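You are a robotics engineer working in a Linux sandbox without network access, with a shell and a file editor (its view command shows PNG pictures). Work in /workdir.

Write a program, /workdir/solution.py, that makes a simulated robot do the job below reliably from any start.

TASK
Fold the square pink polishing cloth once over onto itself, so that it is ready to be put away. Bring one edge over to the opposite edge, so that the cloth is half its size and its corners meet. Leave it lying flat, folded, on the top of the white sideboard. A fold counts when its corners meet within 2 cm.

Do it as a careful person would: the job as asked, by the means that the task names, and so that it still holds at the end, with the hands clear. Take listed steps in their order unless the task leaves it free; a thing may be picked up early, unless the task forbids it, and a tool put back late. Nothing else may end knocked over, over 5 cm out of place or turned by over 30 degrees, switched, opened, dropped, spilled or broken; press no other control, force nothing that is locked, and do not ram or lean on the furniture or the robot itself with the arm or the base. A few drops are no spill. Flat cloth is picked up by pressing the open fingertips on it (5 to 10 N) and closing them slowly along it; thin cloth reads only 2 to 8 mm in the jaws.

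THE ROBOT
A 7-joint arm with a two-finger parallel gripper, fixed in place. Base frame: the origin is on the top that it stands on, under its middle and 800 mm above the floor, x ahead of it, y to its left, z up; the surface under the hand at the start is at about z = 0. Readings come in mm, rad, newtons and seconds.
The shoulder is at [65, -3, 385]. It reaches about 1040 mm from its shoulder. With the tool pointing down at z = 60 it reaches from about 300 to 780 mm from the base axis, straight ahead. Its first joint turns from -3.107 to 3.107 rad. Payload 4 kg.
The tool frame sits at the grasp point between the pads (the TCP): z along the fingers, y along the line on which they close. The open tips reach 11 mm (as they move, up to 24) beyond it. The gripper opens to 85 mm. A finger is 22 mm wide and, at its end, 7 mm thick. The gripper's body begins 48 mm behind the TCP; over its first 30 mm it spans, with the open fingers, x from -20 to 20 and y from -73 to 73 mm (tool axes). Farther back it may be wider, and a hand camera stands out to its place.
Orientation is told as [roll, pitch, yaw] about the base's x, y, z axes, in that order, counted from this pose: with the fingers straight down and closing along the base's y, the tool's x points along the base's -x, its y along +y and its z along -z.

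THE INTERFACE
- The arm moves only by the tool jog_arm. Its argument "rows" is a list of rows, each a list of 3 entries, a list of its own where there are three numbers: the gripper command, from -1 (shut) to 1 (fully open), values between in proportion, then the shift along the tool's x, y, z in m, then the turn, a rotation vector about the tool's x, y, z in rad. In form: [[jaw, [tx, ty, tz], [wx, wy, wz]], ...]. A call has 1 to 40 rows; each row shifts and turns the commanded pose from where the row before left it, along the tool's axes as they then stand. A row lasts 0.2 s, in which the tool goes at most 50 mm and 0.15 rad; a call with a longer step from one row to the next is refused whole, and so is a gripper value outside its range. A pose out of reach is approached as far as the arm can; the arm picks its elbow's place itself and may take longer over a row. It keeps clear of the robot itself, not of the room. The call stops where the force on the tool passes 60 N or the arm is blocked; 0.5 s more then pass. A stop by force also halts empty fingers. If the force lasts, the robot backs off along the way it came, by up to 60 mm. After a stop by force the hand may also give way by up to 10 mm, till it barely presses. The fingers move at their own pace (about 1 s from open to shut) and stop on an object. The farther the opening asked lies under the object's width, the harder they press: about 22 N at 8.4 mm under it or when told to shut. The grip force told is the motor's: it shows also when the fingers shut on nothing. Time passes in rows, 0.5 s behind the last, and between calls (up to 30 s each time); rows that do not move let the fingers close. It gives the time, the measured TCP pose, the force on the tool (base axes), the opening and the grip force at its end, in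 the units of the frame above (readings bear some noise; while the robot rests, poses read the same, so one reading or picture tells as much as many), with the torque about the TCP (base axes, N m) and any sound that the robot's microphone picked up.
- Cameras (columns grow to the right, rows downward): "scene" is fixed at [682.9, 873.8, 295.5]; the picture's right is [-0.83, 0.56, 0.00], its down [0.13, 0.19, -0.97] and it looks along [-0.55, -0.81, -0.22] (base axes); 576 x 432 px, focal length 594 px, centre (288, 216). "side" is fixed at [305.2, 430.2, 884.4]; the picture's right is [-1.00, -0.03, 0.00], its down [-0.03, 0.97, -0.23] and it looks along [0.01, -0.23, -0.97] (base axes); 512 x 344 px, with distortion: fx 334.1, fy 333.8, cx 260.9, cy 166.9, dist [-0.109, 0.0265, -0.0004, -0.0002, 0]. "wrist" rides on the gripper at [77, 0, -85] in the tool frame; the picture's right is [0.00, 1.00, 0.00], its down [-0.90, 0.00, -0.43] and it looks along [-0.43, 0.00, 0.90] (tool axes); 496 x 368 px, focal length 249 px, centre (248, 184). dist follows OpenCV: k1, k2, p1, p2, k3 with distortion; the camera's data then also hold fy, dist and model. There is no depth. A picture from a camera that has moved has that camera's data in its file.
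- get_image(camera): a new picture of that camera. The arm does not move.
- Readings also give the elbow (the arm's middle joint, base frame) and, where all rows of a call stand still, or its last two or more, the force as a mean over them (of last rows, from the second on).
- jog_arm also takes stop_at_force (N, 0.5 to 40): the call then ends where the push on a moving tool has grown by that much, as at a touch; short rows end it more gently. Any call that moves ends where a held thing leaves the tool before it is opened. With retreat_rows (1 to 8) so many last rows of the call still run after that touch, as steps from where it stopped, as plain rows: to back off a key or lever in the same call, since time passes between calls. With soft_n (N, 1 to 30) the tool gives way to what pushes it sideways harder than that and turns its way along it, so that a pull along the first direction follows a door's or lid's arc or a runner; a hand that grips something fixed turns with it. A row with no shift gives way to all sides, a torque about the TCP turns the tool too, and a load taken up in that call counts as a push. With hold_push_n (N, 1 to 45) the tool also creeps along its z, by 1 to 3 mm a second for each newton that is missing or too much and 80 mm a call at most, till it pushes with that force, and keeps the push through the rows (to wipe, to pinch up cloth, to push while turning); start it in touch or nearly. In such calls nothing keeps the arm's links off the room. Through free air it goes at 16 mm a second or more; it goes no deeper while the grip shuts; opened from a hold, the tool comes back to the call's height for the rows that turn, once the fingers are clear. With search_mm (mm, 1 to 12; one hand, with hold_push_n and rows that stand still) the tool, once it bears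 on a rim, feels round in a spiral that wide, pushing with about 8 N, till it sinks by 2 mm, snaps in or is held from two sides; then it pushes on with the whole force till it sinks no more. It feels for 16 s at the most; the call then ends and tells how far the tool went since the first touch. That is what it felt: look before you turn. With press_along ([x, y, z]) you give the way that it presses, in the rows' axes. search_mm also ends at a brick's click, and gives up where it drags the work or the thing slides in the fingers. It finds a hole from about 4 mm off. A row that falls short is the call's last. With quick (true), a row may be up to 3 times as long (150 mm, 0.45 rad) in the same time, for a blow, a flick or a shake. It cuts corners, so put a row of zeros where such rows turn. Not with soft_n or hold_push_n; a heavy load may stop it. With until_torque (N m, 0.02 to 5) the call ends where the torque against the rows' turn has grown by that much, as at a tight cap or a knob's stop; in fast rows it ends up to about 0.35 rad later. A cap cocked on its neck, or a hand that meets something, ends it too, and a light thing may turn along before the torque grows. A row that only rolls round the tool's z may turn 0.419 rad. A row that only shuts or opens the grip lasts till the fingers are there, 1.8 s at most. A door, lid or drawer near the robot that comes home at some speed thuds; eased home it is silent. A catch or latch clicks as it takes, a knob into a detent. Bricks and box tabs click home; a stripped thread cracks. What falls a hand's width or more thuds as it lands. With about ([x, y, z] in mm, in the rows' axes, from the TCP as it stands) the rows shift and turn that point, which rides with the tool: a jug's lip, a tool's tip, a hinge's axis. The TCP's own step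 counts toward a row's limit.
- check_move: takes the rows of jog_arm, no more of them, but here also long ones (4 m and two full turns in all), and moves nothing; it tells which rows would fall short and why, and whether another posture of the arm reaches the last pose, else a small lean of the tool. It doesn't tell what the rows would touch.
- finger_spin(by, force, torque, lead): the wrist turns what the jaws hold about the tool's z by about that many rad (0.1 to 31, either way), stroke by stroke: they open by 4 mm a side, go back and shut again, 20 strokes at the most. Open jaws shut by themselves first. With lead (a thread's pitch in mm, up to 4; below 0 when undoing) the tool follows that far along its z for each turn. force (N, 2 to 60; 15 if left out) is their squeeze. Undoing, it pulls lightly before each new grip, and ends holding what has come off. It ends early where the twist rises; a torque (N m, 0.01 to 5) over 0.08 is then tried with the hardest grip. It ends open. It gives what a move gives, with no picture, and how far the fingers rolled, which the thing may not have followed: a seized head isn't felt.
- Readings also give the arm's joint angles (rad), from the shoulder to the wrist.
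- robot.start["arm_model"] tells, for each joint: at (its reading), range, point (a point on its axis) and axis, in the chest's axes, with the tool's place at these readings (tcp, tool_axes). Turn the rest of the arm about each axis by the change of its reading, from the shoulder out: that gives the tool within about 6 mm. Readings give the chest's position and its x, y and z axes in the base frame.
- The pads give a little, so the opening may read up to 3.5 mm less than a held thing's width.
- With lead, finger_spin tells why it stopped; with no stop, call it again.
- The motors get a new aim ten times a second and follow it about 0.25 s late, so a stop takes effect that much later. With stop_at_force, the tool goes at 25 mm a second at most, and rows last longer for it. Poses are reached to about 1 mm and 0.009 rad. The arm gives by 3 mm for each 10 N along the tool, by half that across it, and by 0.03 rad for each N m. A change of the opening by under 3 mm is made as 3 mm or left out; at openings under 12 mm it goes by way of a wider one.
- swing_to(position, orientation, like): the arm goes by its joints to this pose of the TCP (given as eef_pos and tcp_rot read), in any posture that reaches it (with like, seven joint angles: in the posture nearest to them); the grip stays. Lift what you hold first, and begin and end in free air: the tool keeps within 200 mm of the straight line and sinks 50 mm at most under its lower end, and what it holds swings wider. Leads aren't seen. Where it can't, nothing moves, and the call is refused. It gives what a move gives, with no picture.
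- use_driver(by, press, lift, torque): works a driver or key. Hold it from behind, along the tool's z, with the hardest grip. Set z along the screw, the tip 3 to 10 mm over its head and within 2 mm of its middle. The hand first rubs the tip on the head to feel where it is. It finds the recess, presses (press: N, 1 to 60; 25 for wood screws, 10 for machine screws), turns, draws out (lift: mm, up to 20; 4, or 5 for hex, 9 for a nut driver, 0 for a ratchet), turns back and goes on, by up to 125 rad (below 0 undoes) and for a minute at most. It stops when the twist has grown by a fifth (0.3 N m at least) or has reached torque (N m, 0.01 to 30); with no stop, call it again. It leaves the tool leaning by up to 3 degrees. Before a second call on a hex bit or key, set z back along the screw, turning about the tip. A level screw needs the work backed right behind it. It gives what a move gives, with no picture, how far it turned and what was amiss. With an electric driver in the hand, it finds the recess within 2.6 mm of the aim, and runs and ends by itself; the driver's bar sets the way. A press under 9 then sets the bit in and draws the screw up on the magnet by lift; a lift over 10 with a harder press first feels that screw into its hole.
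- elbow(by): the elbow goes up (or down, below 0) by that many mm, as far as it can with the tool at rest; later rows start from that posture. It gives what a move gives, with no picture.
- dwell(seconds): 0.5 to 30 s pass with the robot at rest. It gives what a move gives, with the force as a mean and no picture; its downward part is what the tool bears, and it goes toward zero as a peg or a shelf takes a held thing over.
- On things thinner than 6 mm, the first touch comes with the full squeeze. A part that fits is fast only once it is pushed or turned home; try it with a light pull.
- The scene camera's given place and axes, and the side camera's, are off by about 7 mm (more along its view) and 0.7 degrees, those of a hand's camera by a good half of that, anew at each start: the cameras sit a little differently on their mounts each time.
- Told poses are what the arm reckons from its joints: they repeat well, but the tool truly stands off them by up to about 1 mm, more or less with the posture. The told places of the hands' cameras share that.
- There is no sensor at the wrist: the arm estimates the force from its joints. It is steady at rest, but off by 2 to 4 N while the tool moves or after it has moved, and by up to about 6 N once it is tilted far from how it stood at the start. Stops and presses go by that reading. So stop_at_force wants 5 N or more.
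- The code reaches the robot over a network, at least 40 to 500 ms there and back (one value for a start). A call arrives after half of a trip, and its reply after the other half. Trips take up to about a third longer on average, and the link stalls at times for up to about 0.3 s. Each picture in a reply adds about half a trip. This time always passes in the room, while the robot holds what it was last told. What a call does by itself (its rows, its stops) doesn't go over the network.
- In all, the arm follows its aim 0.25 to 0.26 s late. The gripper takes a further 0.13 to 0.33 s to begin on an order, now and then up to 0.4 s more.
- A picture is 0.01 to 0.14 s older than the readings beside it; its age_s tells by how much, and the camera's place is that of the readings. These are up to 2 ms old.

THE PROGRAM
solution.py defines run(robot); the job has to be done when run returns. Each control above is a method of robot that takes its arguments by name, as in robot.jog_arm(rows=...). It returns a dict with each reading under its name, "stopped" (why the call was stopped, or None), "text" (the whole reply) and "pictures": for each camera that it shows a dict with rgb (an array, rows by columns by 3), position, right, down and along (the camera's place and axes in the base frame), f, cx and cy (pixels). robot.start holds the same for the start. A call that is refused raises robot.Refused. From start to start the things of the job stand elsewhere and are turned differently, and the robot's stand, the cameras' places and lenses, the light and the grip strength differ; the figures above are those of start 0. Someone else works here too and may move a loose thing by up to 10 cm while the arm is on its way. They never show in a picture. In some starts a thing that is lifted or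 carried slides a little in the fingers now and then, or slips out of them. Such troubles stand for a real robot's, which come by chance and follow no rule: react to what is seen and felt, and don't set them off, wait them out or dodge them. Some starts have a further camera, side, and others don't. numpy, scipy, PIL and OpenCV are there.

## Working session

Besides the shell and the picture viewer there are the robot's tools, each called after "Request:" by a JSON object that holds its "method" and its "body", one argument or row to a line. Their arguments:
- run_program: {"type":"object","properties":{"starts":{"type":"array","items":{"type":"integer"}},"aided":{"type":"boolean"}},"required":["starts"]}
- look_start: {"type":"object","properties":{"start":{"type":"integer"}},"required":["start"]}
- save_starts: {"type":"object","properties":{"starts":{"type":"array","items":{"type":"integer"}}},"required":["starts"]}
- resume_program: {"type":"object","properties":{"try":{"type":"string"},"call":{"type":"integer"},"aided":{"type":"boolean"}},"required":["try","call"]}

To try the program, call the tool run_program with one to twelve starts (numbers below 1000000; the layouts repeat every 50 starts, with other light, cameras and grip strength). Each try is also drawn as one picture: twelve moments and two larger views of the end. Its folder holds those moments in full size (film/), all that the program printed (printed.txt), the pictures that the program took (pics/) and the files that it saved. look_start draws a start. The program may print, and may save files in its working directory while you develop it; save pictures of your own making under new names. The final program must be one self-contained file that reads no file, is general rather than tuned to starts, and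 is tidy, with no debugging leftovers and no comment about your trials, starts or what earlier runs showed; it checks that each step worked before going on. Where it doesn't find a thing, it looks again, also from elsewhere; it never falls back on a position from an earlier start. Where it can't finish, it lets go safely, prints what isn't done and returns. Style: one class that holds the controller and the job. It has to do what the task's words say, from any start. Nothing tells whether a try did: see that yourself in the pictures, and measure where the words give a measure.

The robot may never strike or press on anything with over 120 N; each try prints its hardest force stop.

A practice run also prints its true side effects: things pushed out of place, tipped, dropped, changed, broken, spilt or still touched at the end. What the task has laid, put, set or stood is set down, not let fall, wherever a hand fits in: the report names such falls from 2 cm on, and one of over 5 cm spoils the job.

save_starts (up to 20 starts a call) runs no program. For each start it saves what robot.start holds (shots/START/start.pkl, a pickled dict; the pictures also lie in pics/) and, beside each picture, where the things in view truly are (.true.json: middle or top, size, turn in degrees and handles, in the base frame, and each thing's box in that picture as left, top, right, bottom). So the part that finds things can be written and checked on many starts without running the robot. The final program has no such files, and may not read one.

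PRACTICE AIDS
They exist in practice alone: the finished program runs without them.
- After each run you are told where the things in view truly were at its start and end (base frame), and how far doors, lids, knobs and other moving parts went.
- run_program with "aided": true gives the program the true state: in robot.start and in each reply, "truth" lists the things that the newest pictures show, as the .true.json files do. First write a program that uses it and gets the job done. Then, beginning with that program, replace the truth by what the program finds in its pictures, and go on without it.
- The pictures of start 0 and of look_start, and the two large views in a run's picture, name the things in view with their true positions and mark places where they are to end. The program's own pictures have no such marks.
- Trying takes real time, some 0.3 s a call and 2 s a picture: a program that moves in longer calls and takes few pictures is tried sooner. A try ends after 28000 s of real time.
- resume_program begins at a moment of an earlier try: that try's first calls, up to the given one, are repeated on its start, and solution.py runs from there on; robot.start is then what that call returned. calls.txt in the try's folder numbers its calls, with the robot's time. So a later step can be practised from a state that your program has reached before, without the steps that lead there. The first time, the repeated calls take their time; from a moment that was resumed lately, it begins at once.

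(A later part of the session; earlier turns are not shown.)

Request:
{"method": "run_program", "body": {
  "starts": [601,602,605,608,609,612,613,627]
}}

```text
start 601: the program ran to its end; ended at 90 s after 42 calls; force stops 0; side effects: none; picture: runs/109_start601/film.png
truly, at the start (base frame, mm): polishing cloth middle [474.0, 344.0, 1.0], its own corners [[467.0, 519.0, 1.0], [304.0, 345.0, 1.0], [479.0, 178.0, 1.0], [642.0, 352.0, 1.0]], 100% lying open; sideboard top top [441.0, 337.0, 0.0], turned -135.0 degrees
truly, at the end (base frame, mm): polishing cloth middle [509.0, 379.0, 2.0], its own corners [[462.0, 509.0, 1.0], [463.0, 506.0, 3.0], [632.0, 338.0, 4.0], [631.0, 336.0, 1.0]], 51% lying open; sideboard top top [441.0, 337.0, 0.0], turned -135.0 degrees; top right findings cabinet drawer middle [735.0, 474.0, 248.0], slid to 0.0 (shut 0.0, open 125.0); second right findings cabinet drawer middle [735.0, 474.0, 175.0], slid to 0.0 (shut 0.0, open 125.0); third right findings cabinet drawer middle [735.0, 474.0, 102.0], slid to 0.0 (shut 0.0, open 125.0); top third findings cabinet drawer middle [803.0, 542.0, 248.0], slid to 0.0 (shut 0.0, open 125.0); second third findings cabinet drawer middle [803.0, 542.0, 175.0], slid to 0.0 (shut 0.0, open 125.0); bottom right findings cabinet drawer middle [735.0, 474.0, 29.0], slid to 0.0 (shut 0.0, open 125.0); third third findings cabinet drawer middle [803.0, 542.0, 102.0], slid to 0.0 (shut 0.0, open 125.0); bottom third findings cabinet drawer middle [803.0, 542.0, 29.0], slid to 0.0 (shut 0.0, open 125.0); top second findings cabinet drawer middle [872.0, 611.0, 248.0], slid to 0.0 (shut 0.0, open 125.0); second second findings cabinet drawer middle [872.0, 611.0,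 175.0], slid to 0.0 (shut 0.0, open 125.0)
truly, parts that move: top right findings cabinet drawer slides from 0 (shut) to 125 (open) mm: 0 at the start, 0 to 0 on the way, 0 at the end; second right findings cabinet drawer slides from 0 (shut) to 125 (open) mm: 0 at the start, 0 to 0 on the way, 0 at the end; third right findings cabinet drawer slides from 0 (shut) to 125 (open) mm: 0 at the start, 0 to 0 on the way, 0 at the end; top third findings cabinet drawer slides from 0 (shut) to 125 (open) mm: 0 at the start, 0 to 0 on the way, 0 at the end; bottom right findings cabinet drawer slides from 0 (shut) to 125 (open) mm: 0 at the start, 0 to 0 on the way, 0 at the end; second third findings cabinet drawer slides from 0 (shut) to 125 (open) mm: 0 at the start, 0 to 0 on the way, 0 at the end; third third findings cabinet drawer slides from 0 (shut) to 125 (open) mm: 0 at the start, 0 to 0 on the way, 0 at the end; top sideboard drawer slides from 0 (shut) to 308 (open) mm: 0 at the start, 0 to 0 on the way, 0 at the end
The cloth is folded and lies flat.

start 602: the program ran to its end; ended at 92 s after 42 calls; force stops 0; side effects: none; picture: runs/109_start602/film.png
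truly, at the start (base frame, mm): polishing cloth middle [474.0, 344.0, 1.0], its own corners [[467.0, 519.0, 1.0], [304.0, 345.0, 1.0], [479.0, 178.0, 1.0], [642.0, 352.0, 1.0]], 100% lying open; sideboard top top [441.0, 337.0, 0.0], turned -135.0 degrees
truly, at the end (base frame, mm): polishing cloth middle [509.0, 379.0, 2.0], its own corners [[463.0, 509.0, 1.0], [464.0, 506.0, 3.0], [632.0, 337.0, 4.0], [630.0, 334.0, 1.0]], 51% lying open; sideboard top top [441.0, 337.0, 0.0], turned -135.0 degrees; top right findings cabinet drawer middle [735.0, 474.0, 248.0], slid to 0.0 (shut 0.0, open 125.0); second right findings cabinet drawer middle [735.0, 474.0, 175.0], slid to 0.0 (shut 0.0, open 125.0); third right findings cabinet drawer middle [735.0, 474.0, 102.0], slid to 0.0 (shut 0.0, open 125.0); top third findings cabinet drawer middle [803.0, 542.0, 248.0], slid to 0.0 (shut 0.0, open 125.0); second third findings cabinet drawer middle [803.0, 542.0, 175.0], slid to 0.0 (shut 0.0, open 125.0); bottom right findings cabinet drawer middle [735.0, 474.0, 29.0], slid to 0.0 (shut 0.0, open 125.0); third third findings cabinet drawer middle [803.0, 542.0, 102.0], slid to 0.0 (shut 0.0, open 125.0); bottom third findings cabinet drawer middle [803.0, 542.0, 29.0], slid to 0.0 (shut 0.0, open 125.0); top second findings cabinet drawer middle [872.0, 611.0, 248.0], slid to 0.0 (shut 0.0, open 125.0)
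truly, parts that move: top right findings cabinet drawer slides from 0 (shut) to 125 (open) mm: 0 at the start, 0 to 0 on the way, 0 at the end; second right findings cabinet drawer slides from 0 (shut) to 125 (open) mm: 0 at the start, 0 to 0 on the way, 0 at the end; third right findings cabinet drawer slides from 0 (shut) to 125 (open) mm: 0 at the start, 0 to 0 on the way, 0 at the end; top third findings cabinet drawer slides from 0 (shut) to 125 (open) mm: 0 at the start, 0 to 0 on the way, 0 at the end; second third findings cabinet drawer slides from 0 (shut) to 125 (open) mm: 0 at the start, 0 to 0 on the way, 0 at the end; bottom right findings cabinet drawer slides from 0 (shut) to 125 (open) mm: 0 at the start, 0 to 0 on the way, 0 at the end; top second findings cabinet drawer slides from 0 (shut) to 125 (open) mm: 0 at the start, 0 to 0 on the way, 0 at the end; bottom third findings cabinet drawer slides from 0 (shut) to 125 (open) mm: 0 at the start, 0 to 0 on the way, 0 at the end
The cloth is folded and lies flat.

start 605: the program ran to its end; ended at 91 s after 42 calls; force stops 0; side effects: none; picture: runs/109_start605/film.png
truly, at the start (base frame, mm): polishing cloth middle [439.0, 379.0, 1.0], its own corners [[431.0, 554.0, 1.0], [268.0, 380.0, 1.0], [443.0, 213.0, 1.0], [606.0, 388.0, 1.0]], 100% lying open; sideboard top top [406.0, 372.0, 0.0], turned -135.0 degrees
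truly, at the end (base frame, mm): polishing cloth middle [474.0, 416.0, 2.0], its own corners [[428.0, 546.0, 1.0], [431.0, 543.0, 3.0], [597.0, 372.0, 4.0], [595.0, 371.0, 1.0]], 52% lying open; sideboard top top [406.0, 372.0, 0.0], turned -135.0 degrees; top right findings cabinet drawer middle [700.0, 509.0, 248.0], slid to 0.0 (shut 0.0, open 125.0); second right findings cabinet drawer middle [700.0, 509.0, 175.0], slid to 0.0 (shut 0.0, open 125.0); third right findings cabinet drawer middle [700.0, 509.0, 102.0], slid to 0.0 (shut 0.0, open 125.0); top third findings cabinet drawer middle [768.0, 578.0, 248.0], slid to 0.0 (shut 0.0, open 125.0); second third findings cabinet drawer middle [768.0, 578.0, 175.0], slid to 0.0 (shut 0.0, open 125.0); bottom right findings cabinet drawer middle [700.0, 509.0, 29.0], slid to 0.0 (shut 0.0, open 125.0); third third findings cabinet drawer middle [768.0, 578.0, 102.0], slid to 0.0 (shut 0.0, open 125.0); bottom third findings cabinet drawer middle [768.0, 578.0, 29.0], slid to 0.0 (shut 0.0, open 125.0); top second findings cabinet drawer middle [837.0, 646.0, 248.0], slid to 0.0 (shut 0.0, open 125.0); second second findings cabinet drawer middle [837.0, 646.0, 175.0], slid to 0.0 (shut 0.0, open 125.0)
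truly, parts that move: top right findings cabinet drawer slides from 0 (shut) to 125 (open) mm: 0 at the start, 0 to 0 on the way, 0 at the end; second right findings cabinet drawer slides from 0 (shut) to 125 (open) mm: 0 at the start, 0 to 0 on the way, 0 at the end; third right findings cabinet drawer slides from 0 (shut) to 125 (open) mm: 0 at the start, 0 to 0 on the way, 0 at the end; top third findings cabinet drawer slides from 0 (shut) to 125 (open) mm: 0 at the start, 0 to 0 on the way, 0 at the end; bottom right findings cabinet drawer slides from 0 (shut) to 125 (open) mm: 0 at the start, 0 to 0 on the way, 0 at the end; second third findings cabinet drawer slides from 0 (shut) to 125 (open) mm: 0 at the start, 0 to 0 on the way, 0 at the end; third third findings cabinet drawer slides from 0 (shut) to 125 (open) mm: 0 at the start, 0 to 0 on the way, 0 at the end; top sideboard drawer slides from 0 (shut) to 308 (open) mm: 0 at the start, 0 to 0 on the way, 0 at the end
The cloth is folded and lies flat.

start 608: the program ran to its end; ended at 87 s after 42 calls; force stops 0; side effects: none; picture: runs/109_start608/film.png
truly, at the start (base frame, mm): polishing cloth middle [474.0, 344.0, 1.0], its own corners [[467.0, 519.0, 1.0], [304.0, 345.0, 1.0], [479.0, 178.0, 1.0], [642.0, 352.0, 1.0]], 100% lying open; sideboard top top [441.0, 337.0, 0.0], turned -135.0 degrees; top right findings cabinet drawer middle [735.0, 474.0, 248.0], slid to 0.0 (shut 0.0, open 125.0); second right findings cabinet drawer middle [735.0, 474.0, 175.0], slid to 0.0 (shut 0.0, open 125.0); third right findings cabinet drawer middle [735.0, 474.0, 102.0], slid to 0.0 (shut 0.0, open 125.0); top sideboard drawer middle [394.0, 383.0, -170.0], slid to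 0.0 (shut 0.0, open 308.0); bottom right findings cabinet drawer middle [735.0, 474.0, 29.0], slid to 0.0 (shut 0.0, open 125.0)
truly, at the end (base frame, mm): polishing cloth middle [510.0, 379.0, 2.0], its own corners [[461.0, 507.0, 1.0], [458.0, 504.0, 3.0], [635.0, 344.0, 4.0], [634.0, 338.0, 1.0]], 52% lying open; sideboard top top [441.0, 337.0, 0.0], turned -135.0 degrees; top right findings cabinet drawer middle [735.0, 474.0, 248.0], slid to 0.0 (shut 0.0, open 125.0); second right findings cabinet drawer middle [735.0, 474.0, 175.0], slid to 0.0 (shut 0.0, open 125.0); third right findings cabinet drawer middle [735.0, 474.0, 102.0], slid to 0.0 (shut 0.0, open 125.0); top third findings cabinet drawer middle [803.0, 542.0, 248.0], slid to 0.0 (shut 0.0, open 125.0); second third findings cabinet drawer middle [803.0, 542.0, 175.0], slid to 0.0 (shut 0.0, open 125.0); bottom right findings cabinet drawer middle [735.0, 474.0, 29.0], slid to 0.0 (shut 0.0, open 125.0); third third findings cabinet drawer middle [803.0, 542.0, 102.0], slid to 0.0 (shut 0.0, open 125.0); bottom third findings cabinet drawer middle [803.0, 542.0, 29.0], slid to 0.0 (shut 0.0, open 125.0)
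truly, parts that move: top right findings cabinet drawer slides from 0 (shut) to 125 (open) mm: 0 at the start, 0 to 0 on the way, 0 at the end; second right findings cabinet drawer slides from 0 (shut) to 125 (open) mm: 0 at the start, 0 to 0 on the way, 0 at the end; third right findings cabinet drawer slides from 0 (shut) to 125 (open) mm: 0 at the start, 0 to 0 on the way, 0 at the end; top sideboard drawer slides from 0 (shut) to 308 (open) mm: 0 at the start, 0 to 0 on the way, 0 at the end; bottom right findings cabinet drawer slides from 0 (shut) to 125 (open) mm: 0 at the start, 0 to 0 on the way, 0 at the end; top third findings cabinet drawer slides from 0 (shut) to 125 (open) mm: 0 at the start, 0 to 0 on the way, 0 at the end; second third findings cabinet drawer slides from 0 (shut) to 125 (open) mm: 0 at the start, 0 to 0 on the way, 0 at the end; third third findings cabinet drawer slides from 0 (shut) to 125 (open) mm: 0 at the start, 0 to 0 on the way, 0 at the end
The cloth is folded and lies flat.

start 609: the program ran to its end; ended at 83 s after 42 calls; force stops 0; side effects: none; picture: runs/109_start609/film.png
truly, at the start (base frame, mm): polishing cloth middle [474.0, 344.0, 1.0], its own corners [[467.0, 519.0, 1.0], [304.0, 345.0, 1.0], [479.0, 178.0, 1.0], [642.0, 352.0, 1.0]], 100% lying open; sideboard top top [441.0, 337.0, 0.0], turned -135.0 degrees
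truly, at the end (base frame, mm): polishing cloth middle [508.0, 378.0, 2.0], its own corners [[463.0, 509.0, 1.0], [464.0, 506.0, 3.0], [631.0, 335.0, 4.0], [629.0, 333.0, 1.0]], 51% lying open; sideboard top top [441.0, 337.0, 0.0], turned -135.0 degrees; top right findings cabinet drawer middle [735.0, 474.0, 248.0], slid to 0.0 (shut 0.0, open 125.0); second right findings cabinet drawer middle [735.0, 474.0, 175.0], slid to 0.0 (shut 0.0, open 125.0); third right findings cabinet drawer middle [735.0, 474.0, 102.0], slid to 0.0 (shut 0.0, open 125.0); top third findings cabinet drawer middle [803.0, 542.0, 248.0], slid to 0.0 (shut 0.0, open 125.0); second third findings cabinet drawer middle [803.0, 542.0, 175.0], slid to 0.0 (shut 0.0, open 125.0); bottom right findings cabinet drawer middle [735.0, 474.0, 29.0], slid to 0.0 (shut 0.0, open 125.0); third third findings cabinet drawer middle [803.0, 542.0, 102.0], slid to 0.0 (shut 0.0, open 125.0); bottom third findings cabinet drawer middle [803.0, 542.0, 29.0], slid to 0.0 (shut 0.0, open 125.0)
truly, parts that move: top right findings cabinet drawer slides from 0 (shut) to 125 (open) mm: 0 at the start, 0 to 0 on the way, 0 at the end; second right findings cabinet drawer slides from 0 (shut) to 125 (open) mm: 0 at the start, 0 to 0 on the way, 0 at the end; third right findings cabinet drawer slides from 0 (shut) to 125 (open) mm: 0 at the start, 0 to 0 on the way, 0 at the end; top third findings cabinet drawer slides from 0 (shut) to 125 (open) mm: 0 at the start, 0 to 0 on the way, 0 at the end; bottom right findings cabinet drawer slides from 0 (shut) to 125 (open) mm: 0 at the start, 0 to 0 on the way, 0 at the end; second third findings cabinet drawer slides from 0 (shut) to 125 (open) mm: 0 at the start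, 0 to 0 on the way, 0 at the end; third third findings cabinet drawer slides from 0 (shut) to 125 (open) mm: 0 at the start, 0 to 0 on the way, 0 at the end; top sideboard drawer slides from 0 (shut) to 308 (open) mm: 0 at the start, 0 to 0 on the way, 0 at the end
The cloth is folded and lies flat.

start 612: the program ran to its end; ended at 84 s after 42 calls; force stops 0; side effects: none; picture: runs/109_start612/film.png
truly, at the start (base frame, mm): polishing cloth middle [439.0, 309.0, 1.0], its own corners [[431.0, 484.0, 1.0], [268.0, 309.0, 1.0], [443.0, 143.0, 1.0], [606.0, 317.0, 1.0]], 100% lying open; sideboard top top [406.0, 301.0, 0.0], turned -135.0 degrees; second right findings cabinet drawer middle [700.0, 438.0, 175.0], slid to 0.0 (shut 0.0, open 125.0); top right findings cabinet drawer middle [700.0, 438.0, 248.0], slid to 0.0 (shut 0.0, open 125.0); third right findings cabinet drawer middle [700.0, 438.0, 102.0], slid to 0.0 (shut 0.0, open 125.0); bottom right findings cabinet drawer middle [700.0, 438.0, 29.0], slid to 0.0 (shut 0.0, open 125.0); third third findings cabinet drawer middle [768.0, 507.0, 102.0], slid to 0.0 (shut 0.0, open 125.0); bottom third findings cabinet drawer middle [768.0, 507.0, 29.0], slid to 0.0 (shut 0.0, open 125.0); top sideboard drawer middle [359.0, 348.0, -170.0], slid to 0.0 (shut 0.0, open 308.0)
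truly, at the end (base frame, mm): polishing cloth middle [475.0, 343.0, 2.0], its own corners [[426.0, 472.0, 1.0], [428.0, 470.0, 3.0], [599.0, 303.0, 4.0], [597.0, 301.0, 1.0]], 51% lying open; sideboard top top [406.0, 301.0, 0.0], turned -135.0 degrees; top right findings cabinet drawer middle [700.0, 438.0, 248.0], slid to 0.0 (shut 0.0, open 125.0); second right findings cabinet drawer middle [700.0, 438.0, 175.0], slid to 0.0 (shut 0.0, open 125.0); third right findings cabinet drawer middle [700.0, 438.0, 102.0], slid to 0.0 (shut 0.0, open 125.0); bottom right findings cabinet drawer middle [700.0, 438.0, 29.0], slid to 0.0 (shut 0.0, open 125.0); third third findings cabinet drawer middle [768.0, 507.0, 102.0], slid to 0.0 (shut 0.0, open 125.0); bottom third findings cabinet drawer middle [768.0, 507.0, 29.0], slid to 0.0 (shut 0.0, open 125.0)
truly, parts that move: second right findings cabinet drawer slides from 0 (shut) to 125 (open) mm: 0 at the start, 0 to 0 on the way, 0 at the end; top right findings cabinet drawer slides from 0 (shut) to 125 (open) mm: 0 at the start, 0 to 0 on the way, 0 at the end; third right findings cabinet drawer slides from 0 (shut) to 125 (open) mm: 0 at the start, 0 to 0 on the way, 0 at the end; bottom right findings cabinet drawer slides from 0 (shut) to 125 (open) mm: 0 at the start, 0 to 0 on the way, 0 at the end; third third findings cabinet drawer slides from 0 (shut) to 125 (open) mm: 0 at the start, 0 to 0 on the way, 0 at the end; bottom third findings cabinet drawer slides from 0 (shut) to 125 (open) mm: 0 at the start, 0 to 0 on the way, 0 at the end; top sideboard drawer slides from 0 (shut) to 308 (open) mm: 0 at the start, 0 to 0 on the way, 0 at the end; bottom second findings cabinet drawer slides from 0 (shut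) to 125 (open) mm: 0 at the start, 0 to 0 on the way, 0 at the end
The cloth is folded and lies flat.

start 613: the program ran to its end; ended at 96 s after 42 calls; force stops 0; side effects: none; picture: runs/109_start613/film.png
truly, at the start (base frame, mm): polishing cloth middle [439.0, 309.0, 1.0], its own corners [[431.0, 484.0, 1.0], [268.0, 309.0, 1.0], [443.0, 143.0, 1.0], [606.0, 317.0, 1.0]], 100% lying open; sideboard top top [406.0, 301.0, 0.0], turned -135.0 degrees; top right findings cabinet drawer middle [700.0, 438.0, 248.0], slid to 0.0 (shut 0.0, open 125.0); second right findings cabinet drawer middle [700.0, 438.0, 175.0], slid to 0.0 (shut 0.0, open 125.0); third right findings cabinet drawer middle [700.0, 438.0, 102.0], slid to 0.0 (shut 0.0, open 125.0); bottom right findings cabinet drawer middle [700.0, 438.0, 29.0], slid to 0.0 (shut 0.0, open 125.0); top third findings cabinet drawer middle [768.0, 507.0, 248.0], slid to 0.0 (shut 0.0, open 125.0); second third findings cabinet drawer middle [768.0, 507.0, 175.0], slid to 0.0 (shut 0.0, open 125.0); third third findings cabinet drawer middle [768.0, 507.0, 102.0], slid to 0.0 (shut 0.0, open 125.0); top sideboard drawer middle [359.0, 348.0, -170.0], slid to 0.0 (shut 0.0, open 308.0); bottom third findings cabinet drawer middle [768.0, 507.0, 29.0], slid to 0.0 (shut 0.0, open 125.0)
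truly, at the end (base frame, mm): polishing cloth middle [474.0, 346.0, 2.0], its own corners [[425.0, 475.0, 1.0], [428.0, 473.0, 3.0], [597.0, 305.0, 4.0], [596.0, 304.0, 1.0]], 52% lying open; sideboard top top [406.0, 301.0, 0.0], turned -135.0 degrees; top right findings cabinet drawer middle [700.0, 438.0, 248.0], slid to 0.0 (shut 0.0, open 125.0); second right findings cabinet drawer middle [700.0, 438.0, 175.0], slid to 0.0 (shut 0.0, open 125.0); third right findings cabinet drawer middle [700.0, 438.0, 102.0], slid to 0.0 (shut 0.0, open 125.0); top third findings cabinet drawer middle [768.0, 507.0, 248.0], slid to 0.0 (shut 0.0, open 125.0); second third findings cabinet drawer middle [768.0, 507.0, 175.0], slid to 0.0 (shut 0.0, open 125.0); bottom right findings cabinet drawer middle [700.0, 438.0, 29.0], slid to 0.0 (shut 0.0, open 125.0); third third findings cabinet drawer middle [768.0, 507.0, 102.0], slid to 0.0 (shut 0.0, open 125.0); bottom third findings cabinet drawer middle [768.0, 507.0, 29.0], slid to 0.0 (shut 0.0, open 125.0); top second findings cabinet drawer middle [837.0, 575.0, 248.0], slid to 0.0 (shut 0.0, open 125.0); second second findings cabinet drawer middle [837.0, 575.0, 175.0], slid to 0.0 (shut 0.0, open 125.0)
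truly, parts that move: top right findings cabinet drawer slides from 0 (shut) to 125 (open) mm: 0 at the start, 0 to 0 on the way, 0 at the end; second right findings cabinet drawer slides from 0 (shut) to 125 (open) mm: 0 at the start, 0 to 0 on the way, 0 at the end; third right findings cabinet drawer slides from 0 (shut) to 125 (open) mm: 0 at the start, 0 to 0 on the way, 0 at the end; bottom right findings cabinet drawer slides from 0 (shut) to 125 (open) mm: 0 at the start, 0 to 0 on the way, 0 at the end; top third findings cabinet drawer slides from 0 (shut) to 125 (open) mm: 0 at the start, 0 to 0 on the way, 0 at the end; second third findings cabinet drawer slides from 0 (shut) to 125 (open) mm: 0 at the start, 0 to 0 on the way, 0 at the end; third third findings cabinet drawer slides from 0 (shut) to 125 (open) mm: 0 at the start, 0 to 0 on the way, 0 at the end; top sideboard drawer slides from 0 (shut) to 308 (open) mm: 0 at the start, 0 to 0 on the way, 0 at the end
The cloth is folded and lies flat.

start 627: the program ran to its end; ended at 91 s after 42 calls; force stops 0; side effects: none; picture: runs/109_start627/film.png
truly, at the start (base frame, mm): polishing cloth middle [439.0, 309.0, 1.0], its own corners [[431.0, 484.0, 1.0], [268.0, 309.0, 1.0], [443.0, 143.0, 1.0], [606.0, 317.0, 1.0]], 100% lying open; sideboard top top [406.0, 301.0, 0.0], turned -135.0 degrees; top right findings cabinet drawer middle [700.0, 438.0, 248.0], slid to 0.0 (shut 0.0, open 125.0); second right findings cabinet drawer middle [700.0, 438.0, 175.0], slid to 0.0 (shut 0.0, open 125.0)
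truly, at the end (base frame, mm): polishing cloth middle [474.0, 345.0, 2.0], its own corners [[426.0, 474.0, 1.0], [430.0, 472.0, 3.0], [597.0, 302.0, 4.0], [595.0, 302.0, 1.0]], 52% lying open; sideboard top top [406.0, 301.0, 0.0], turned -135.0 degrees; top right findings cabinet drawer middle [700.0, 438.0, 248.0], slid to 0.0 (shut 0.0, open 125.0); second right findings cabinet drawer middle [700.0, 438.0, 175.0], slid to 0.0 (shut 0.0, open 125.0); third right findings cabinet drawer middle [700.0, 438.0, 102.0], slid to 0.0 (shut 0.0, open 125.0); top third findings cabinet drawer middle [768.0, 507.0, 248.0], slid to 0.0 (shut 0.0, open 125.0); second third findings cabinet drawer middle [768.0, 507.0, 175.0], slid to 0.0 (shut 0.0, open 125.0); bottom right findings cabinet drawer middle [700.0, 438.0, 29.0], slid to 0.0 (shut 0.0, open 125.0); third third findings cabinet drawer middle [768.0, 507.0, 102.0], slid to 0.0 (shut 0.0, open 125.0); bottom third findings cabinet drawer middle [768.0, 507.0, 29.0], slid to 0.0 (shut 0.0, open 125.0); top second findings cabinet drawer middle [837.0, 575.0, 248.0], slid to 0.0 (shut 0.0, open 125.0); second second findings cabinet drawer middle [837.0, 575.0, 175.0], slid to 0.0 (shut 0.0, open 125.0)
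truly, parts that move: top right findings cabinet drawer slides from 0 (shut) to 125 (open) mm: 0 at the start, 0 to 0 on the way, 0 at the end; second right findings cabinet drawer slides from 0 (shut) to 125 (open) mm: 0 at the start, 0 to 0 on the way, 0 at the end; third right findings cabinet drawer slides from 0 (shut) to 125 (open) mm: 0 at the start, 0 to 0 on the way, 0 at the end; top third findings cabinet drawer slides from 0 (shut) to 125 (open) mm: 0 at the start, 0 to 0 on the way, 0 at the end; bottom right findings cabinet drawer slides from 0 (shut) to 125 (open) mm: 0 at the start, 0 to 0 on the way, 0 at the end; second third findings cabinet drawer slides from 0 (shut) to 125 (open) mm: 0 at the start, 0 to 0 on the way, 0 at the end; third third findings cabinet drawer slides from 0 (shut) to 125 (open) mm: 0 at the start, 0 to 0 on the way, 0 at the end; top sideboard drawer slides from 0 (shut) to 308 (open) mm: 0 at the start, 0 to 0 on the way, 0 at the end
The cloth is folded and lies flat.
```

```bash
cd /workdir && cmp core.py solution.py && echo same && wc -l solution.py && cat solution.py
```

```text
same
572 solution.py
"""Fold a square cloth once over onto itself with one hand.

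The hand measures the cloth with its own camera, pinches up the middle of the near edge, carries it low
over the cloth to the far edge, lays it down there and pats the fold flat. It looks at the outcome of each
step and mends what is amiss. Lengths are in mm, in the base frame.
"""
import cv2
import numpy as np
from scipy.optimize import least_squares
from scipy.spatial.transform import Rotation

TOOL_DOWN = np.diag([-1.0, 1.0, -1.0])  # the tool's axes at zero roll, pitch and yaw
TIP = 24.5            # from the TCP to the tips of nearly shut fingers
FULL_OPENING = 85.0
HELD_WIDTH = 0.6      # shut jaws that read less are empty
LOOK_Z = 290.0        # TCP height at which the hand camera sees the whole cloth
LOOK_ASIDE = 18.0     # the middle of that view lies this far to the right of the TCP
CLOTH_Z = 1.0         # height of the open cloth's outline
FOLDED_Z = 3.0        # height of the folded cloth's outline
FLOOR_Z = -800.0
ROOM = 175.0          # bare top wanted round the cloth's middle
WRIST_AHEAD = 160.0   # the leaning wrist comes this far beyond that middle
WRIST_ROOM = 60.0     # and wants so much bare top round it
REACH = (480, 590)    # distances from the base at which the cloth's middle suits the arm

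PINCH_OPENING = 30.0
BITE = 19.5           # how much of the edge the inner finger gathers
PINCH_ASIDE = -14.5   # the pinch lies this far to the left of the edge's middle
PINCH_LEAN = -0.8     # degrees; sets the outer finger on the top, so that the edge cannot slide under it
HEM = 9.0             # how far the pinched edge stands out beyond the fingertips
CARRY_HEIGHT = 22.0   # low enough that the lower half stays where it is
BEND = 7.0            # length of cloth that the fold's bend takes up
# The edge's way as (ahead, aside, height, lean in degrees). Leaning into the pull rolls the hem over, so that
# its corners follow on top.
ROLL_OVER = [(8, 0, 12, 20), (30, 0, 14, 40), (55, 0, 14, 40)]
STRAIGHTEN = [(85, 2, 16, 30), (125, 8, 20, 15)]

CLOSE_GAP = 11.0      # edges farther apart than this are brought together again
WIDEST_GAP = 20.0     # with corners farther apart, the fold does not count
SHADE_LIMIT = 0.10    # a deeper shade on the folded cloth is a ruck or a turned corner
ATTEMPTS = 4


class Trouble(Exception):
    """A step did not work."""


def unit(v):
    return np.asarray(v, float) / np.linalg.norm(v)


def left_of(v):
    return np.array([-v[1], v[0]])


def heading(v):
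    return float(np.arctan2(v[1], v[0]))


def angle_between(a, b):
    return float(np.arctan2(left_of(a) @ b, a @ b))


def turned(v, angle):
    return v * np.cos(angle) + left_of(v) * np.sin(angle)


def patch(origin, forward, ahead, aside):
    """The grid of points that lie so far ahead of origin and so far to its left."""
    return origin + ahead[None, :, None] * forward + aside[:, None, None] * left_of(forward)


def edge_along(points, origin, forward, aside, end, half_width=11.0):
    """How far ahead of origin an outline's near (end -1) or far (end 1) edge lies, so far to the left."""
    offsets = points - origin
    band = end * offsets[abs(offsets @ left_of(forward) - aside) < half_width] @ forward
    return end * float(np.median(band[band > band.max() - 15])) if len(band) >= 5 else None


class ClothFolder:
    """The controller and the job."""

    def __init__(self, robot):
        self.robot = robot
        self.reading = robot.start
        self.opening = float(robot.start["width"])
        self.mount = np.zeros(6)  # the hand camera's error: shift, then turn
        self.middle = None        # of the cloth, as last seen
        self.forward = None       # the way in which the edge is brought over
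        self.size = None          # of the open cloth, along forward
        self.drift = 0.0          # how far to the left of the pinch the edge was last held

    # ------------------------------------------------------------------ motion

    @property
    def position(self):
        return np.array(self.reading["eef_pos"], float)

    @property
    def axes(self):
        return Rotation.from_euler("xyz", self.reading["tcp_rot"]).as_matrix() @ TOOL_DOWN

    @property
    def holding(self):
        return self.opening == 0 and self.reading["width"] > HELD_WIDTH

    @property
    def left(self):
        return left_of(self.forward)

    def pose(self, xy, height, lean=0.0):
        """Tool pose with the fingertips at xy and height, closing along forward and trailing by lean degrees."""
        ahead, down = np.append(self.forward, 0.0), np.array([0.0, 0.0, -1.0])
        cos, sin = np.cos(np.radians(lean)), np.sin(np.radians(lean))
        y, z = ahead * cos + down * sin, down * cos - ahead * sin
        return np.append(xy, height) - TIP * z, np.column_stack([np.cross(y, z), y, z])

    def command(self, control, **arguments):
        """Call a control that moves the arm; returns why it stopped early, if it did."""
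        self.reading = getattr(self.robot, control)(**arguments)
        stopped = self.reading["stopped"]
        if stopped and ("blocked" in stopped or "passed its limit" in stopped):
            raise Trouble("the arm met an obstacle")
        return stopped

    def jog(self, steps, **options):
        rows = [[float(np.clip(2 * opening / FULL_OPENING - 1, -1, 1)), [float(x) / 1000 for x in shift],
                 [float(x) for x in turn]] for opening, shift, turn in steps]
        for first in range(0, len(rows), 40):
            stopped = self.command("jog_arm", rows=rows[first:first + 40], **options)
            if stopped:
                return stopped
        return None

    def move(self, *poses, step=30.0, turn_step=0.13, opening=None, **options):
        """Go through the poses in straight lines; returns why it stopped early, if it did."""
        if opening is not None:
            self.opening = opening
        position, axes, steps = self.position, self.axes, []
        for goal, goal_axes in poses:
            turn = Rotation.from_matrix(axes.T @ goal_axes).as_rotvec()
            count = int(np.ceil(max(np.linalg.norm(goal - position) / step, np.linalg.norm(turn) / turn_step, 1)))
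            for _ in range(count):
                steps.append((self.opening, axes.T @ (goal - position) / count, turn / count))
                axes = axes @ Rotation.from_rotvec(turn / count).as_matrix()
            position = goal
        stopped = self.jog(steps, **options)
        if stopped and "left the tool" in stopped and self.opening > 0:
            return self.move(poses[-1], step=step, turn_step=turn_step, **options)
        return stopped

    def work_jaws(self, openings, **options):
        """Take the fingers through these openings with the hand at rest."""
        self.opening = openings[-1]
        still = np.zeros(3)
        if self.jog([(opening, still, still) for opening in openings], **options):
            self.jog([(self.opening, still, still)] * 4, **options)

    def rise(self, height):
        """Lift the fingertips to at least this height and stand the hand up."""
        goal = self.position
        goal[2] = max(goal[2], height + TIP)
        upright = Rotation.from_rotvec(np.cross(self.axes[:, 2], [0.0, 0.0, -1.0])).as_matrix() @ self.axes
        self.move((goal, upright), step=15.0)

    def hover(self, xy, forward):
        """Swing to look down from over xy, the fingers out of the view and the elbow over the arm's line."""
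        if self.opening < FULL_OPENING - 5:
            self.work_jaws([FULL_OPENING])
        azimuth = heading(xy)
        wrist = (heading(forward) - azimuth + 1.5 * np.pi) % (2 * np.pi) - np.pi
        yaw = (heading(forward) + 0.5 * np.pi) % (2 * np.pi) - np.pi
        self.command("swing_to", position=[float(xy[0]), float(xy[1]), LOOK_Z], orientation=[0.0, 0.0, yaw],
                     like=[azimuth, 0.6, 0.0, 1.75, 0.0, 0.8, wrist])

    def touch_down(self, xy, opening, clear=12.0, lean=0.0):
        """Set the fingertips down on xy, feeling for it from the height clear on."""
        self.move(self.pose(xy, 45.0, lean), opening=opening)
        self.move(self.pose(xy, clear, lean), step=15.0)
        if not self.move(self.pose(xy, -20.0, lean), step=4.0, stop_at_force=5):
            raise Trouble("the fingers felt no surface")

    def slide(self, xy, turn=0.0):
        """Draw the cloth under the fingertips to xy, turning it."""
        self.forward = turned(self.forward, turn)
        self.move(self.pose(xy, self.position[2] - TIP), step=12.0, turn_step=0.08, hold_push_n=5)

    def let_go(self):
        self.work_jaws([max(self.opening, PINCH_OPENING)] * 3)
        self.rise(50.0)

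    # ------------------------------------------------------------------ vision

    def picture(self, camera="wrist"):
        return self.robot.get_image(camera=camera)["pictures"][camera]

    @staticmethod
    def camera_frame(picture, mount):
        axes = np.column_stack([picture["right"], picture["down"], picture["along"]])
        place = np.asarray(picture["position"], float) + axes @ mount[:3]
        return place, axes @ Rotation.from_rotvec(mount[3:]).as_matrix()

    def on_plane(self, picture, pixels, z=CLOTH_Z, mount=None):
        """Where the rays through these pixels meet the level plane at z."""
        place, axes = self.camera_frame(picture, self.mount if mount is None else mount)
        lens = np.array([[picture["f"], 0, picture["cx"]], [0, picture.get("fy", picture["f"]), picture["cy"]],
                         [0, 0, 1.0]])
        flat = cv2.undistortPoints(np.asarray(pixels, float).reshape(-1, 1, 2) + 0.5, lens,
                                   np.array(picture.get("dist", np.zeros(5)), float)).reshape(-1, 2)
        rays = np.column_stack([flat, np.ones(len(flat))]) @ axes.T
        return place[:2] + rays[:, :2] * (z - place[2]) / np.minimum(rays[:, 2:], -1e-3)

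    def sample(self, picture, layer, grid, z=CLOTH_Z):
        """A layer of a hand camera's picture, read at a grid of points on the level plane at z."""
        place, axes = self.camera_frame(picture, self.mount)
        seen = (np.dstack([grid, np.full(grid.shape[:2], z)]) - place) @ axes
        pixels = picture["f"] * seen[..., :2] / np.maximum(seen[..., 2:], 1.0) + [picture["cx"], picture["cy"]]
        return cv2.remap(layer.astype(np.float32), (pixels - 0.5).astype(np.float32), None, cv2.INTER_LINEAR)

    @staticmethod
    def segment(picture):
        """Pinkness (above 0 on the cloth, whatever the colour cast) and brightness (1 on white)."""
        rgb = cv2.GaussianBlur(np.asarray(picture["rgb"], np.float32), (0, 0), 1.0)
        total = rgb.sum(axis=2)
        bright = total / max(np.percentile(total, 95), 1.0)
        pink = (total - 3 * rgb[..., 1]) / (total + 60)
        white = np.percentile(pink[bright > 0.75], 15)
        lit = pink[bright > 0.3]
        peak = np.percentile(lit, 99.7)
        if peak - white < 0.06:
            return np.full_like(pink, -1.0), bright
        cloth = np.median(lit[lit > (white + peak) / 2])
        red = (rgb[..., 0] - rgb[..., 1]) / (total + 60)
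        warm = (red > np.percentile(red[bright > 0.75], 15) + 0.005) & (bright > 0.18)
        return np.where(warm, (pink - white) / (cloth - white) - 0.5, -0.5).astype(np.float32), bright

    def outline(self, picture):
        """Pixels round the largest pink patch, and which of them are the cloth's own edge."""
        pink, bright = self.segment(picture)
        fine = cv2.resize(pink, None, fx=3, fy=3, interpolation=cv2.INTER_LINEAR) > 0
        contours, _ = cv2.findContours(fine.astype(np.uint8), cv2.RETR_EXTERNAL, cv2.CHAIN_APPROX_NONE)
        contour = max(contours, key=cv2.contourArea, default=None)
        if contour is None or cv2.contourArea(contour) < 9 * 300:
            return None, None
        pixels = (contour[::3, 0] - 1) / 3.0
        hidden = np.pad(((bright < 0.35) & (pink < 0))[1:-1, 1:-1], 1, constant_values=True)
        hidden = cv2.dilate(hidden.astype(np.uint8), np.ones((13, 13), np.uint8))
        columns, rows = np.round(pixels).astype(int).T
        return pixels, hidden[rows, columns] == 0

    def visible_edge(self):
        """The part of the cloth's outline that the hand camera sees now."""
        picture = self.picture()
        pixels, clear = self.outline(picture)
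        return self.on_plane(picture, pixels)[clear] if pixels is not None else np.zeros((0, 2))

    def sighting(self, pictures):
        """The cloth's rough middle, from the picture that shows most of it from above."""
        best, most = None, 20.0 ** 2
        for picture in pictures:
            pixels, _ = self.outline(picture)
            if pixels is not None:
                points = self.on_plane(picture, pixels, mount=np.zeros(6))
                middle, sides, _ = cv2.minAreaRect(points.astype(np.float32))
                shown = sides[0] * sides[1] * unit(picture["position"] - np.append(middle, 0.0))[2]
                if max(sides) < 450 and 250 < np.hypot(*middle) < 900 and shown > most:
                    best, most = np.array(middle), shown
        return best

    def calibrate(self, pictures):
        """Find the hand camera's error from the outline that its pictures must share; tells if they agree.

        The first picture shows the whole cloth.
        """
        outlines = [self.outline(picture) for picture in pictures]
        if any(pixels is None or clear.sum() < 40 for pixels, clear in outlines):
            return False

        def mismatch(mount):
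            whole = self.on_plane(pictures[0], outlines[0][0], mount=mount)
            middle = whole.mean(axis=0)
            known = (whole - middle) @ [1, 1j]
            seen = np.concatenate([self.on_plane(picture, pixels[clear][::4], mount=mount) - middle
                                   for picture, (pixels, clear) in zip(pictures[1:], outlines[1:])]) @ [1, 1j]
            return abs(seen) - np.interp(np.angle(seen), np.angle(known), abs(known), period=2 * np.pi)

        spread = np.array([4.0, 4.0, 4.0, 0.007, 0.007, 0.007])
        fit = least_squares(lambda x: np.concatenate([mismatch(x * spread) / 1.5, x]), np.zeros(6), loss="soft_l1")
        if np.percentile(abs(mismatch(fit.x * spread)), 80) > 2.5:
            return False
        self.mount = fit.x * spread
        return True

    def bare_top(self, pictures, grid):
        """Which grid points lie on the cloth or on the unbroken white top round it."""
        free = np.zeros(grid.shape[:2], np.uint8)
        for picture in pictures:
            pink, bright = self.segment(picture)
            steep = np.hypot(cv2.Sobel(bright, cv2.CV_32F, 1, 0), cv2.Sobel(bright, cv2.CV_32F, 0, 1)) / 8
            cloth = cv2.dilate((pink > 0).astype(np.uint8), np.ones((13, 13), np.uint8)) > 0
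            smooth = ((steep < 0.02) & (bright > 0.45)) | (cloth & (bright > 0.3))
            labels = cv2.connectedComponents(smooth.astype(np.uint8), connectivity=4)[1]
            counts = np.bincount(labels[(pink > 0) & (labels > 0)], minlength=2)
            free |= self.sample(picture, labels == max(np.argmax(counts), 1), grid) > 0.5
        return cv2.morphologyEx(free, cv2.MORPH_CLOSE, np.ones((3, 3), np.uint8))

    def shades(self, picture):
        """The depth of the darkest streaks on the folded cloth's left and right half."""
        aside = np.arange(-0.6 * self.size, 0.6 * self.size)
        grid = patch(self.middle, self.forward, np.arange(-0.4 * self.size, 0.4 * self.size), aside)
        pink, bright = (self.sample(picture, layer, grid, FOLDED_Z) for layer in self.segment(picture))
        cloth = cv2.morphologyEx((pink > 0).astype(np.uint8), cv2.MORPH_CLOSE, np.ones((15, 15), np.uint8))
        inner = cv2.erode(cloth, np.ones((25, 25), np.uint8)).astype(np.float32)
        wide, fine = (cv2.GaussianBlur(np.log(bright + 0.02) * inner, (0, 0), blur)
                      / np.maximum(cv2.GaussianBlur(inner, (0, 0), blur), 1e-6) for blur in (12.0, 1.5))
        halves = [(wide - fine)[(inner > 0) & (side * aside[:, None] > 15)] for side in (1, -1)]
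        return [np.percentile(half, 98) if len(half) else np.inf for half in halves]

    # ------------------------------------------------------------------ finding and measuring

    def search(self):
        """Find the cloth roughly; looks again from higher up and to the sides if need be."""
        cameras = self.robot.start["pictures"]
        middle = self.sighting(cameras.values() if self.middle is None else map(self.picture, cameras))
        for turn in (0.0, 0.8, -0.8, 1.6):
            if middle is None:
                self.hover(self.position[:2], turned(unit(self.position[:2]), turn))
                middle = self.sighting(map(self.picture, cameras))
        if middle is None:
            raise Trouble("the cloth was not found")
        self.middle = middle

    def locate(self, points):
        """Take the cloth's middle from its outline's corners, and its direction from the far ones."""
        angle = np.radians(cv2.minAreaRect(points.astype(np.float32))[2])
        ahead = max((turned(np.array([1.0, 0.0]), angle + k * np.pi / 2) for k in range(4)),
                    key=lambda side: side @ self.forward)
        corners = np.array([points[np.argmax(points @ (a * ahead + b * left_of(ahead)))]
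                            for a, b in ((-1, -1), (1, -1), (1, 1), (-1, 1))])
        self.middle = corners.mean(axis=0)
        self.forward = unit(left_of(corners[1] - corners[2]))

    def overview(self, z=CLOTH_Z):
        """Look down on the whole cloth; returns the picture and the cloth's outline at height z."""
        for _ in range(ATTEMPTS):
            self.hover(self.middle + LOOK_ASIDE * self.left, self.forward)
            picture = self.picture()
            pixels, clear = self.outline(picture)
            if pixels is None:
                self.search()
                continue
            aim, points = self.middle, self.on_plane(picture, pixels, z)
            self.locate(points)
            centred = np.linalg.norm(self.middle - aim) < 10
            if clear.mean() > (0.75 if centred else 0.97):
                return picture, points
        raise Trouble("the cloth could not be seen whole")

    def span(self, points, aside):
        """The outline's near and far edge, counted from the middle, so far to the left of it."""
        near, far = (edge_along(points, self.middle, self.forward, aside, end) for end in (-1, 1))
        if near is None:
            raise Trouble("the cloth has lost its shape")
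        return near, far

    def survey(self):
        """Measure the open cloth from three views; returns its outline and the two views from above."""
        for _ in range(ATTEMPTS):
            self.forward = unit(self.middle)
            whole, points = self.overview()
            self.hover(self.middle, -self.forward)
            reverse = self.picture()
            self.hover(self.middle, self.forward)
            self.move(self.pose(self.middle + self.span(points, 0.0)[0] * self.forward, 90.0))
            if self.calibrate([whole, reverse, self.picture()]):
                points = self.on_plane(whole, self.outline(whole)[0])
                self.locate(points)
                self.size = self.size or float(np.sqrt(cv2.contourArea(points.astype(np.float32))))
                return points, [whole, reverse]
        raise Trouble("the views of the cloth do not agree")

    def unmoved(self, points):
        """Whether what the hand camera sees of the cloth still lies on this outline."""
        seen = self.visible_edge()[::3]
        return len(seen) >= 10 and np.percentile(np.linalg.norm(seen[:, None] - points, axis=2).min(axis=1), 70) < 4

    def gap(self, points):
        """The widest gap between the two edges that are to meet, from the length of the folded outline."""
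        spans = [self.span(points, share * self.size) for share in (-0.4, 0.0, 0.4)]
        return 2 * max(far - near for near, far in spans) + BEND - self.size

    def open_edge(self, side):
        """How far from the cloth's middle the top ends on this side, or None if no floor shows beyond it."""
        pictures = []
        for shift in (0.0, 50.0):
            self.hover(self.middle + shift * side, left_of(side))
            pictures.append(self.picture())
        ahead, aside = np.arange(0.0, 400.0, 2.0), np.arange(-40.0, 41.0, 2.0)
        edge = ahead[np.argmax(self.bare_top(pictures, patch(self.middle, side, ahead, aside)).mean(axis=0) < 0.5)]
        camera = np.asarray(pictures[0]["position"], float)
        beyond = patch(self.middle, side, edge + 20 + ahead[:40], aside)
        floor = camera[:2] + (beyond - camera[:2]) * (1 - FLOOR_Z / camera[2])
        views = [self.sample(picture, self.segment(picture)[1], floor, FLOOR_Z) for picture in pictures]
        grain = [(view - cv2.GaussianBlur(view, (0, 0), 4.0)).ravel() for view in views]
        return edge if np.corrcoef(*grain)[0, 1] > 0.6 else None

    # ------------------------------------------------------------------ the job

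    def roomy_place(self, pictures, forward):
        """The nearest place for the cloth's middle that leaves the arm room to fold it along forward."""
        cell = 5.0
        span = np.arange(-450.0, 451.0, cell)
        grid = patch(self.middle, forward, span, span)
        free = np.pad(self.bare_top(pictures, grid), 1)
        clearance = cell * cv2.distanceTransform(free, cv2.DIST_L2, 5)[1:-1, 1:-1]
        at_wrist = np.roll(clearance, -round(WRIST_AHEAD / cell), axis=1)
        reach = np.linalg.norm(grid, axis=-1)
        lacking = (np.maximum(ROOM - clearance, 0) + np.maximum(WRIST_ROOM - at_wrist, 0)
                   + abs(reach - np.clip(reach, *REACH)))
        return grid.reshape(-1, 2)[np.argmin(np.linalg.norm(grid - self.middle, axis=-1) + 4 * lacking)]

    def make_room(self):
        """Have the cloth lie where the hand can fold it away from the robot; returns its outline."""
        for _ in range(ATTEMPTS):
            points, pictures = self.survey()
            turn = angle_between(self.forward, self.middle)
            turn = turn if abs(turn) > 0.35 else 0.0
            goal = self.roomy_place(pictures, turned(self.forward, turn))
            if np.linalg.norm(goal - self.middle) < 18 and not turn:
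                return points
            self.touch_down(self.middle, 70.0)
            self.slide(goal, turn)
            self.rise(50.0)
            self.middle = goal
        raise Trouble("there is no room to fold it")

    def fold_open_cloth(self):
        """Pinch up the near edge and bring it over, unless the cloth has moved meanwhile."""
        points = self.make_room()
        near, far = self.span(points, PINCH_ASIDE)
        near += BITE - PINCH_OPENING / 2
        spot = self.middle + near * self.forward + PINCH_ASIDE * self.left
        self.touch_down(spot, PINCH_OPENING, lean=PINCH_LEAN)
        if self.unmoved(points):
            self.work_jaws([PINCH_OPENING] * 3 + list(np.linspace(PINCH_OPENING, 0, 8)) + [0.0] * 3, hold_push_n=6)
            self.carry(spot, ROLL_OVER)
            self.lay_over(spot, far - near, STRAIGHTEN, HEM)
        self.let_go()

    def fetch_edge(self, points):
        """Take up an edge that has come down short, where it arches up, and bring it the rest of the way."""
        near, far = self.span(points, PINCH_ASIDE)
        flap = self.size - BEND - (far - near)
        opening = float(np.clip(flap, 24.0, 40.0))
        hold = near + flap - 0.22 * opening
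        spot = self.middle + hold * self.forward + PINCH_ASIDE * self.left
        self.move(self.pose(spot + self.drift * self.left, 45.0), opening=opening)
        self.move(self.pose(spot + self.drift * self.left, 3.5), step=8.0)
        self.work_jaws([0.0] * 3)
        covered = 2 * flap
        rest = [(ahead - covered, *others) for ahead, *others in STRAIGHTEN if ahead > covered + 20]
        self.lay_over(spot, far - hold, [(4, self.drift, 12, 0)] + rest, 1.0)
        self.let_go()

    def carry(self, spot, waypoints):
        """Take the edge, as long as it is held, through (ahead, aside, height, lean) points counted from spot."""
        if self.holding:
            self.move(*[self.pose(spot + ahead * self.forward + aside * self.left, height, lean)
                        for ahead, aside, height, lean in waypoints], step=8.0)
            self.drift = float((self.position[:2] - spot) @ self.left)

    def lay_over(self, spot, far, lead_in, hem):
        """Carry the held edge along the cloth's middle line, look for the far edge and set it down there.

        The held edge stands out beyond the fingertips by hem.
        """
        centred = -PINCH_ASIDE
        self.carry(spot, lead_in + [(max(far - 65, 4), centred, CARRY_HEIGHT, 0)])
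        if self.holding:
            seen = edge_along(self.visible_edge(), spot, self.forward, centred, 1, half_width=50.0)
            if seen is not None and abs(seen - far) < 40:
                far = seen
        self.carry(spot, [(far - hem - 16, 0.9 * centred, 0.83 * CARRY_HEIGHT, 0),
                          (far - hem - 4, 0.45 * centred, 0.5 * CARRY_HEIGHT, 0), (far - hem, 0, 6, 0)])

    def bring_edges_together(self):
        """Fold the cloth, going on from wherever the edge has come down; returns the folded outline."""
        points, lies_open = None, True
        for _ in range(ATTEMPTS + 1):
            if lies_open:
                self.fold_open_cloth()
            else:
                self.fetch_edge(points)
            _, points = self.overview(FOLDED_Z)
            gap = self.gap(points)
            if gap < CLOSE_GAP:
                break
            lies_open = gap > self.size - 50
        if abs(gap) > WIDEST_GAP:
            raise Trouble(f"its edges lie about {abs(gap):.0f} mm apart")
        return points

    def pat(self, xy):
        self.move(self.pose(self.position[:2], 32.0), self.pose(xy, 32.0), self.pose(xy, 18.0), opening=0.0)
        self.move(self.pose(xy, -10.0), step=4.0, stop_at_force=6)
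        self.rise(32.0)

    def smooth(self, points):
        """Pat down the arch that the pinch has left, then the fold from its middle outwards."""
        far = self.span(points, PINCH_ASIDE)[1]
        self.pat(self.middle + (far - HEM) * self.forward + PINCH_ASIDE * self.left)
        for share in (0.0, -0.21, -0.42, 0.21, 0.42):
            self.pat(self.middle + (far - self.size / 2 + 10) * self.forward + share * self.size * self.left)

    def hang_out(self, end):
        """Slide one end of the folded cloth over the top's open edge and back, so that it falls smooth."""
        for side in (self.left, -self.left):
            edge = self.open_edge(side)
            if edge:
                break
        else:
            raise Trouble("its upper half is rucked")
        self.hover(self.middle, self.forward)
        if side @ end < 0:
            self.touch_down(self.middle, 60.0, clear=22.0)
            for turn in [np.pi / 2 * np.sign(self.forward @ -self.middle)] * 2:
                self.slide(self.middle, turn)
            self.rise(50.0)
        self.touch_down(self.middle - 20 * side, 60.0, clear=22.0)
        self.slide(self.middle + (edge - 25) * side)
        self.slide(self.middle)
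        self.rise(50.0)

    def flatten(self, points):
        """Pat the fold flat and rid it of rucks; returns its outline."""
        rucked_end = None
        for _ in range(ATTEMPTS):
            if rucked_end is not None:
                self.hang_out(rucked_end)
                _, points = self.overview(FOLDED_Z)
            self.smooth(points)
            picture, points = self.overview(FOLDED_Z)
            left, right = self.shades(picture)
            if max(left, right) < SHADE_LIMIT:
                return points
            rucked_end = self.left if left > right else -self.left
        raise Trouble("its upper half is rucked")

    def check_corners(self, points):
        """Judge how well the corners meet by how much longer and wider the outline is than half the cloth."""
        askew = max(np.ptp(points @ self.left) - self.size, 0.0)
        apart = np.hypot(self.gap(points), askew)
        if apart > WIDEST_GAP:
            raise Trouble(f"its corners lie about {apart:.0f} mm apart")

    def run(self):
        try:
            self.search()
            points = self.bring_edges_together()
            points = self.flatten(points)
            self.check_corners(points)
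            print("The cloth is folded and lies flat.")
        except (Trouble, self.robot.Refused) as trouble:
            print(f"The cloth is not properly folded: {trouble}.")
            try:
                self.let_go()
            except (Trouble, self.robot.Refused) as hindrance:
                print(f"The hand may not be clear of it: {hindrance}.")


def run(robot):
    ClothFolder(robot).run()
```

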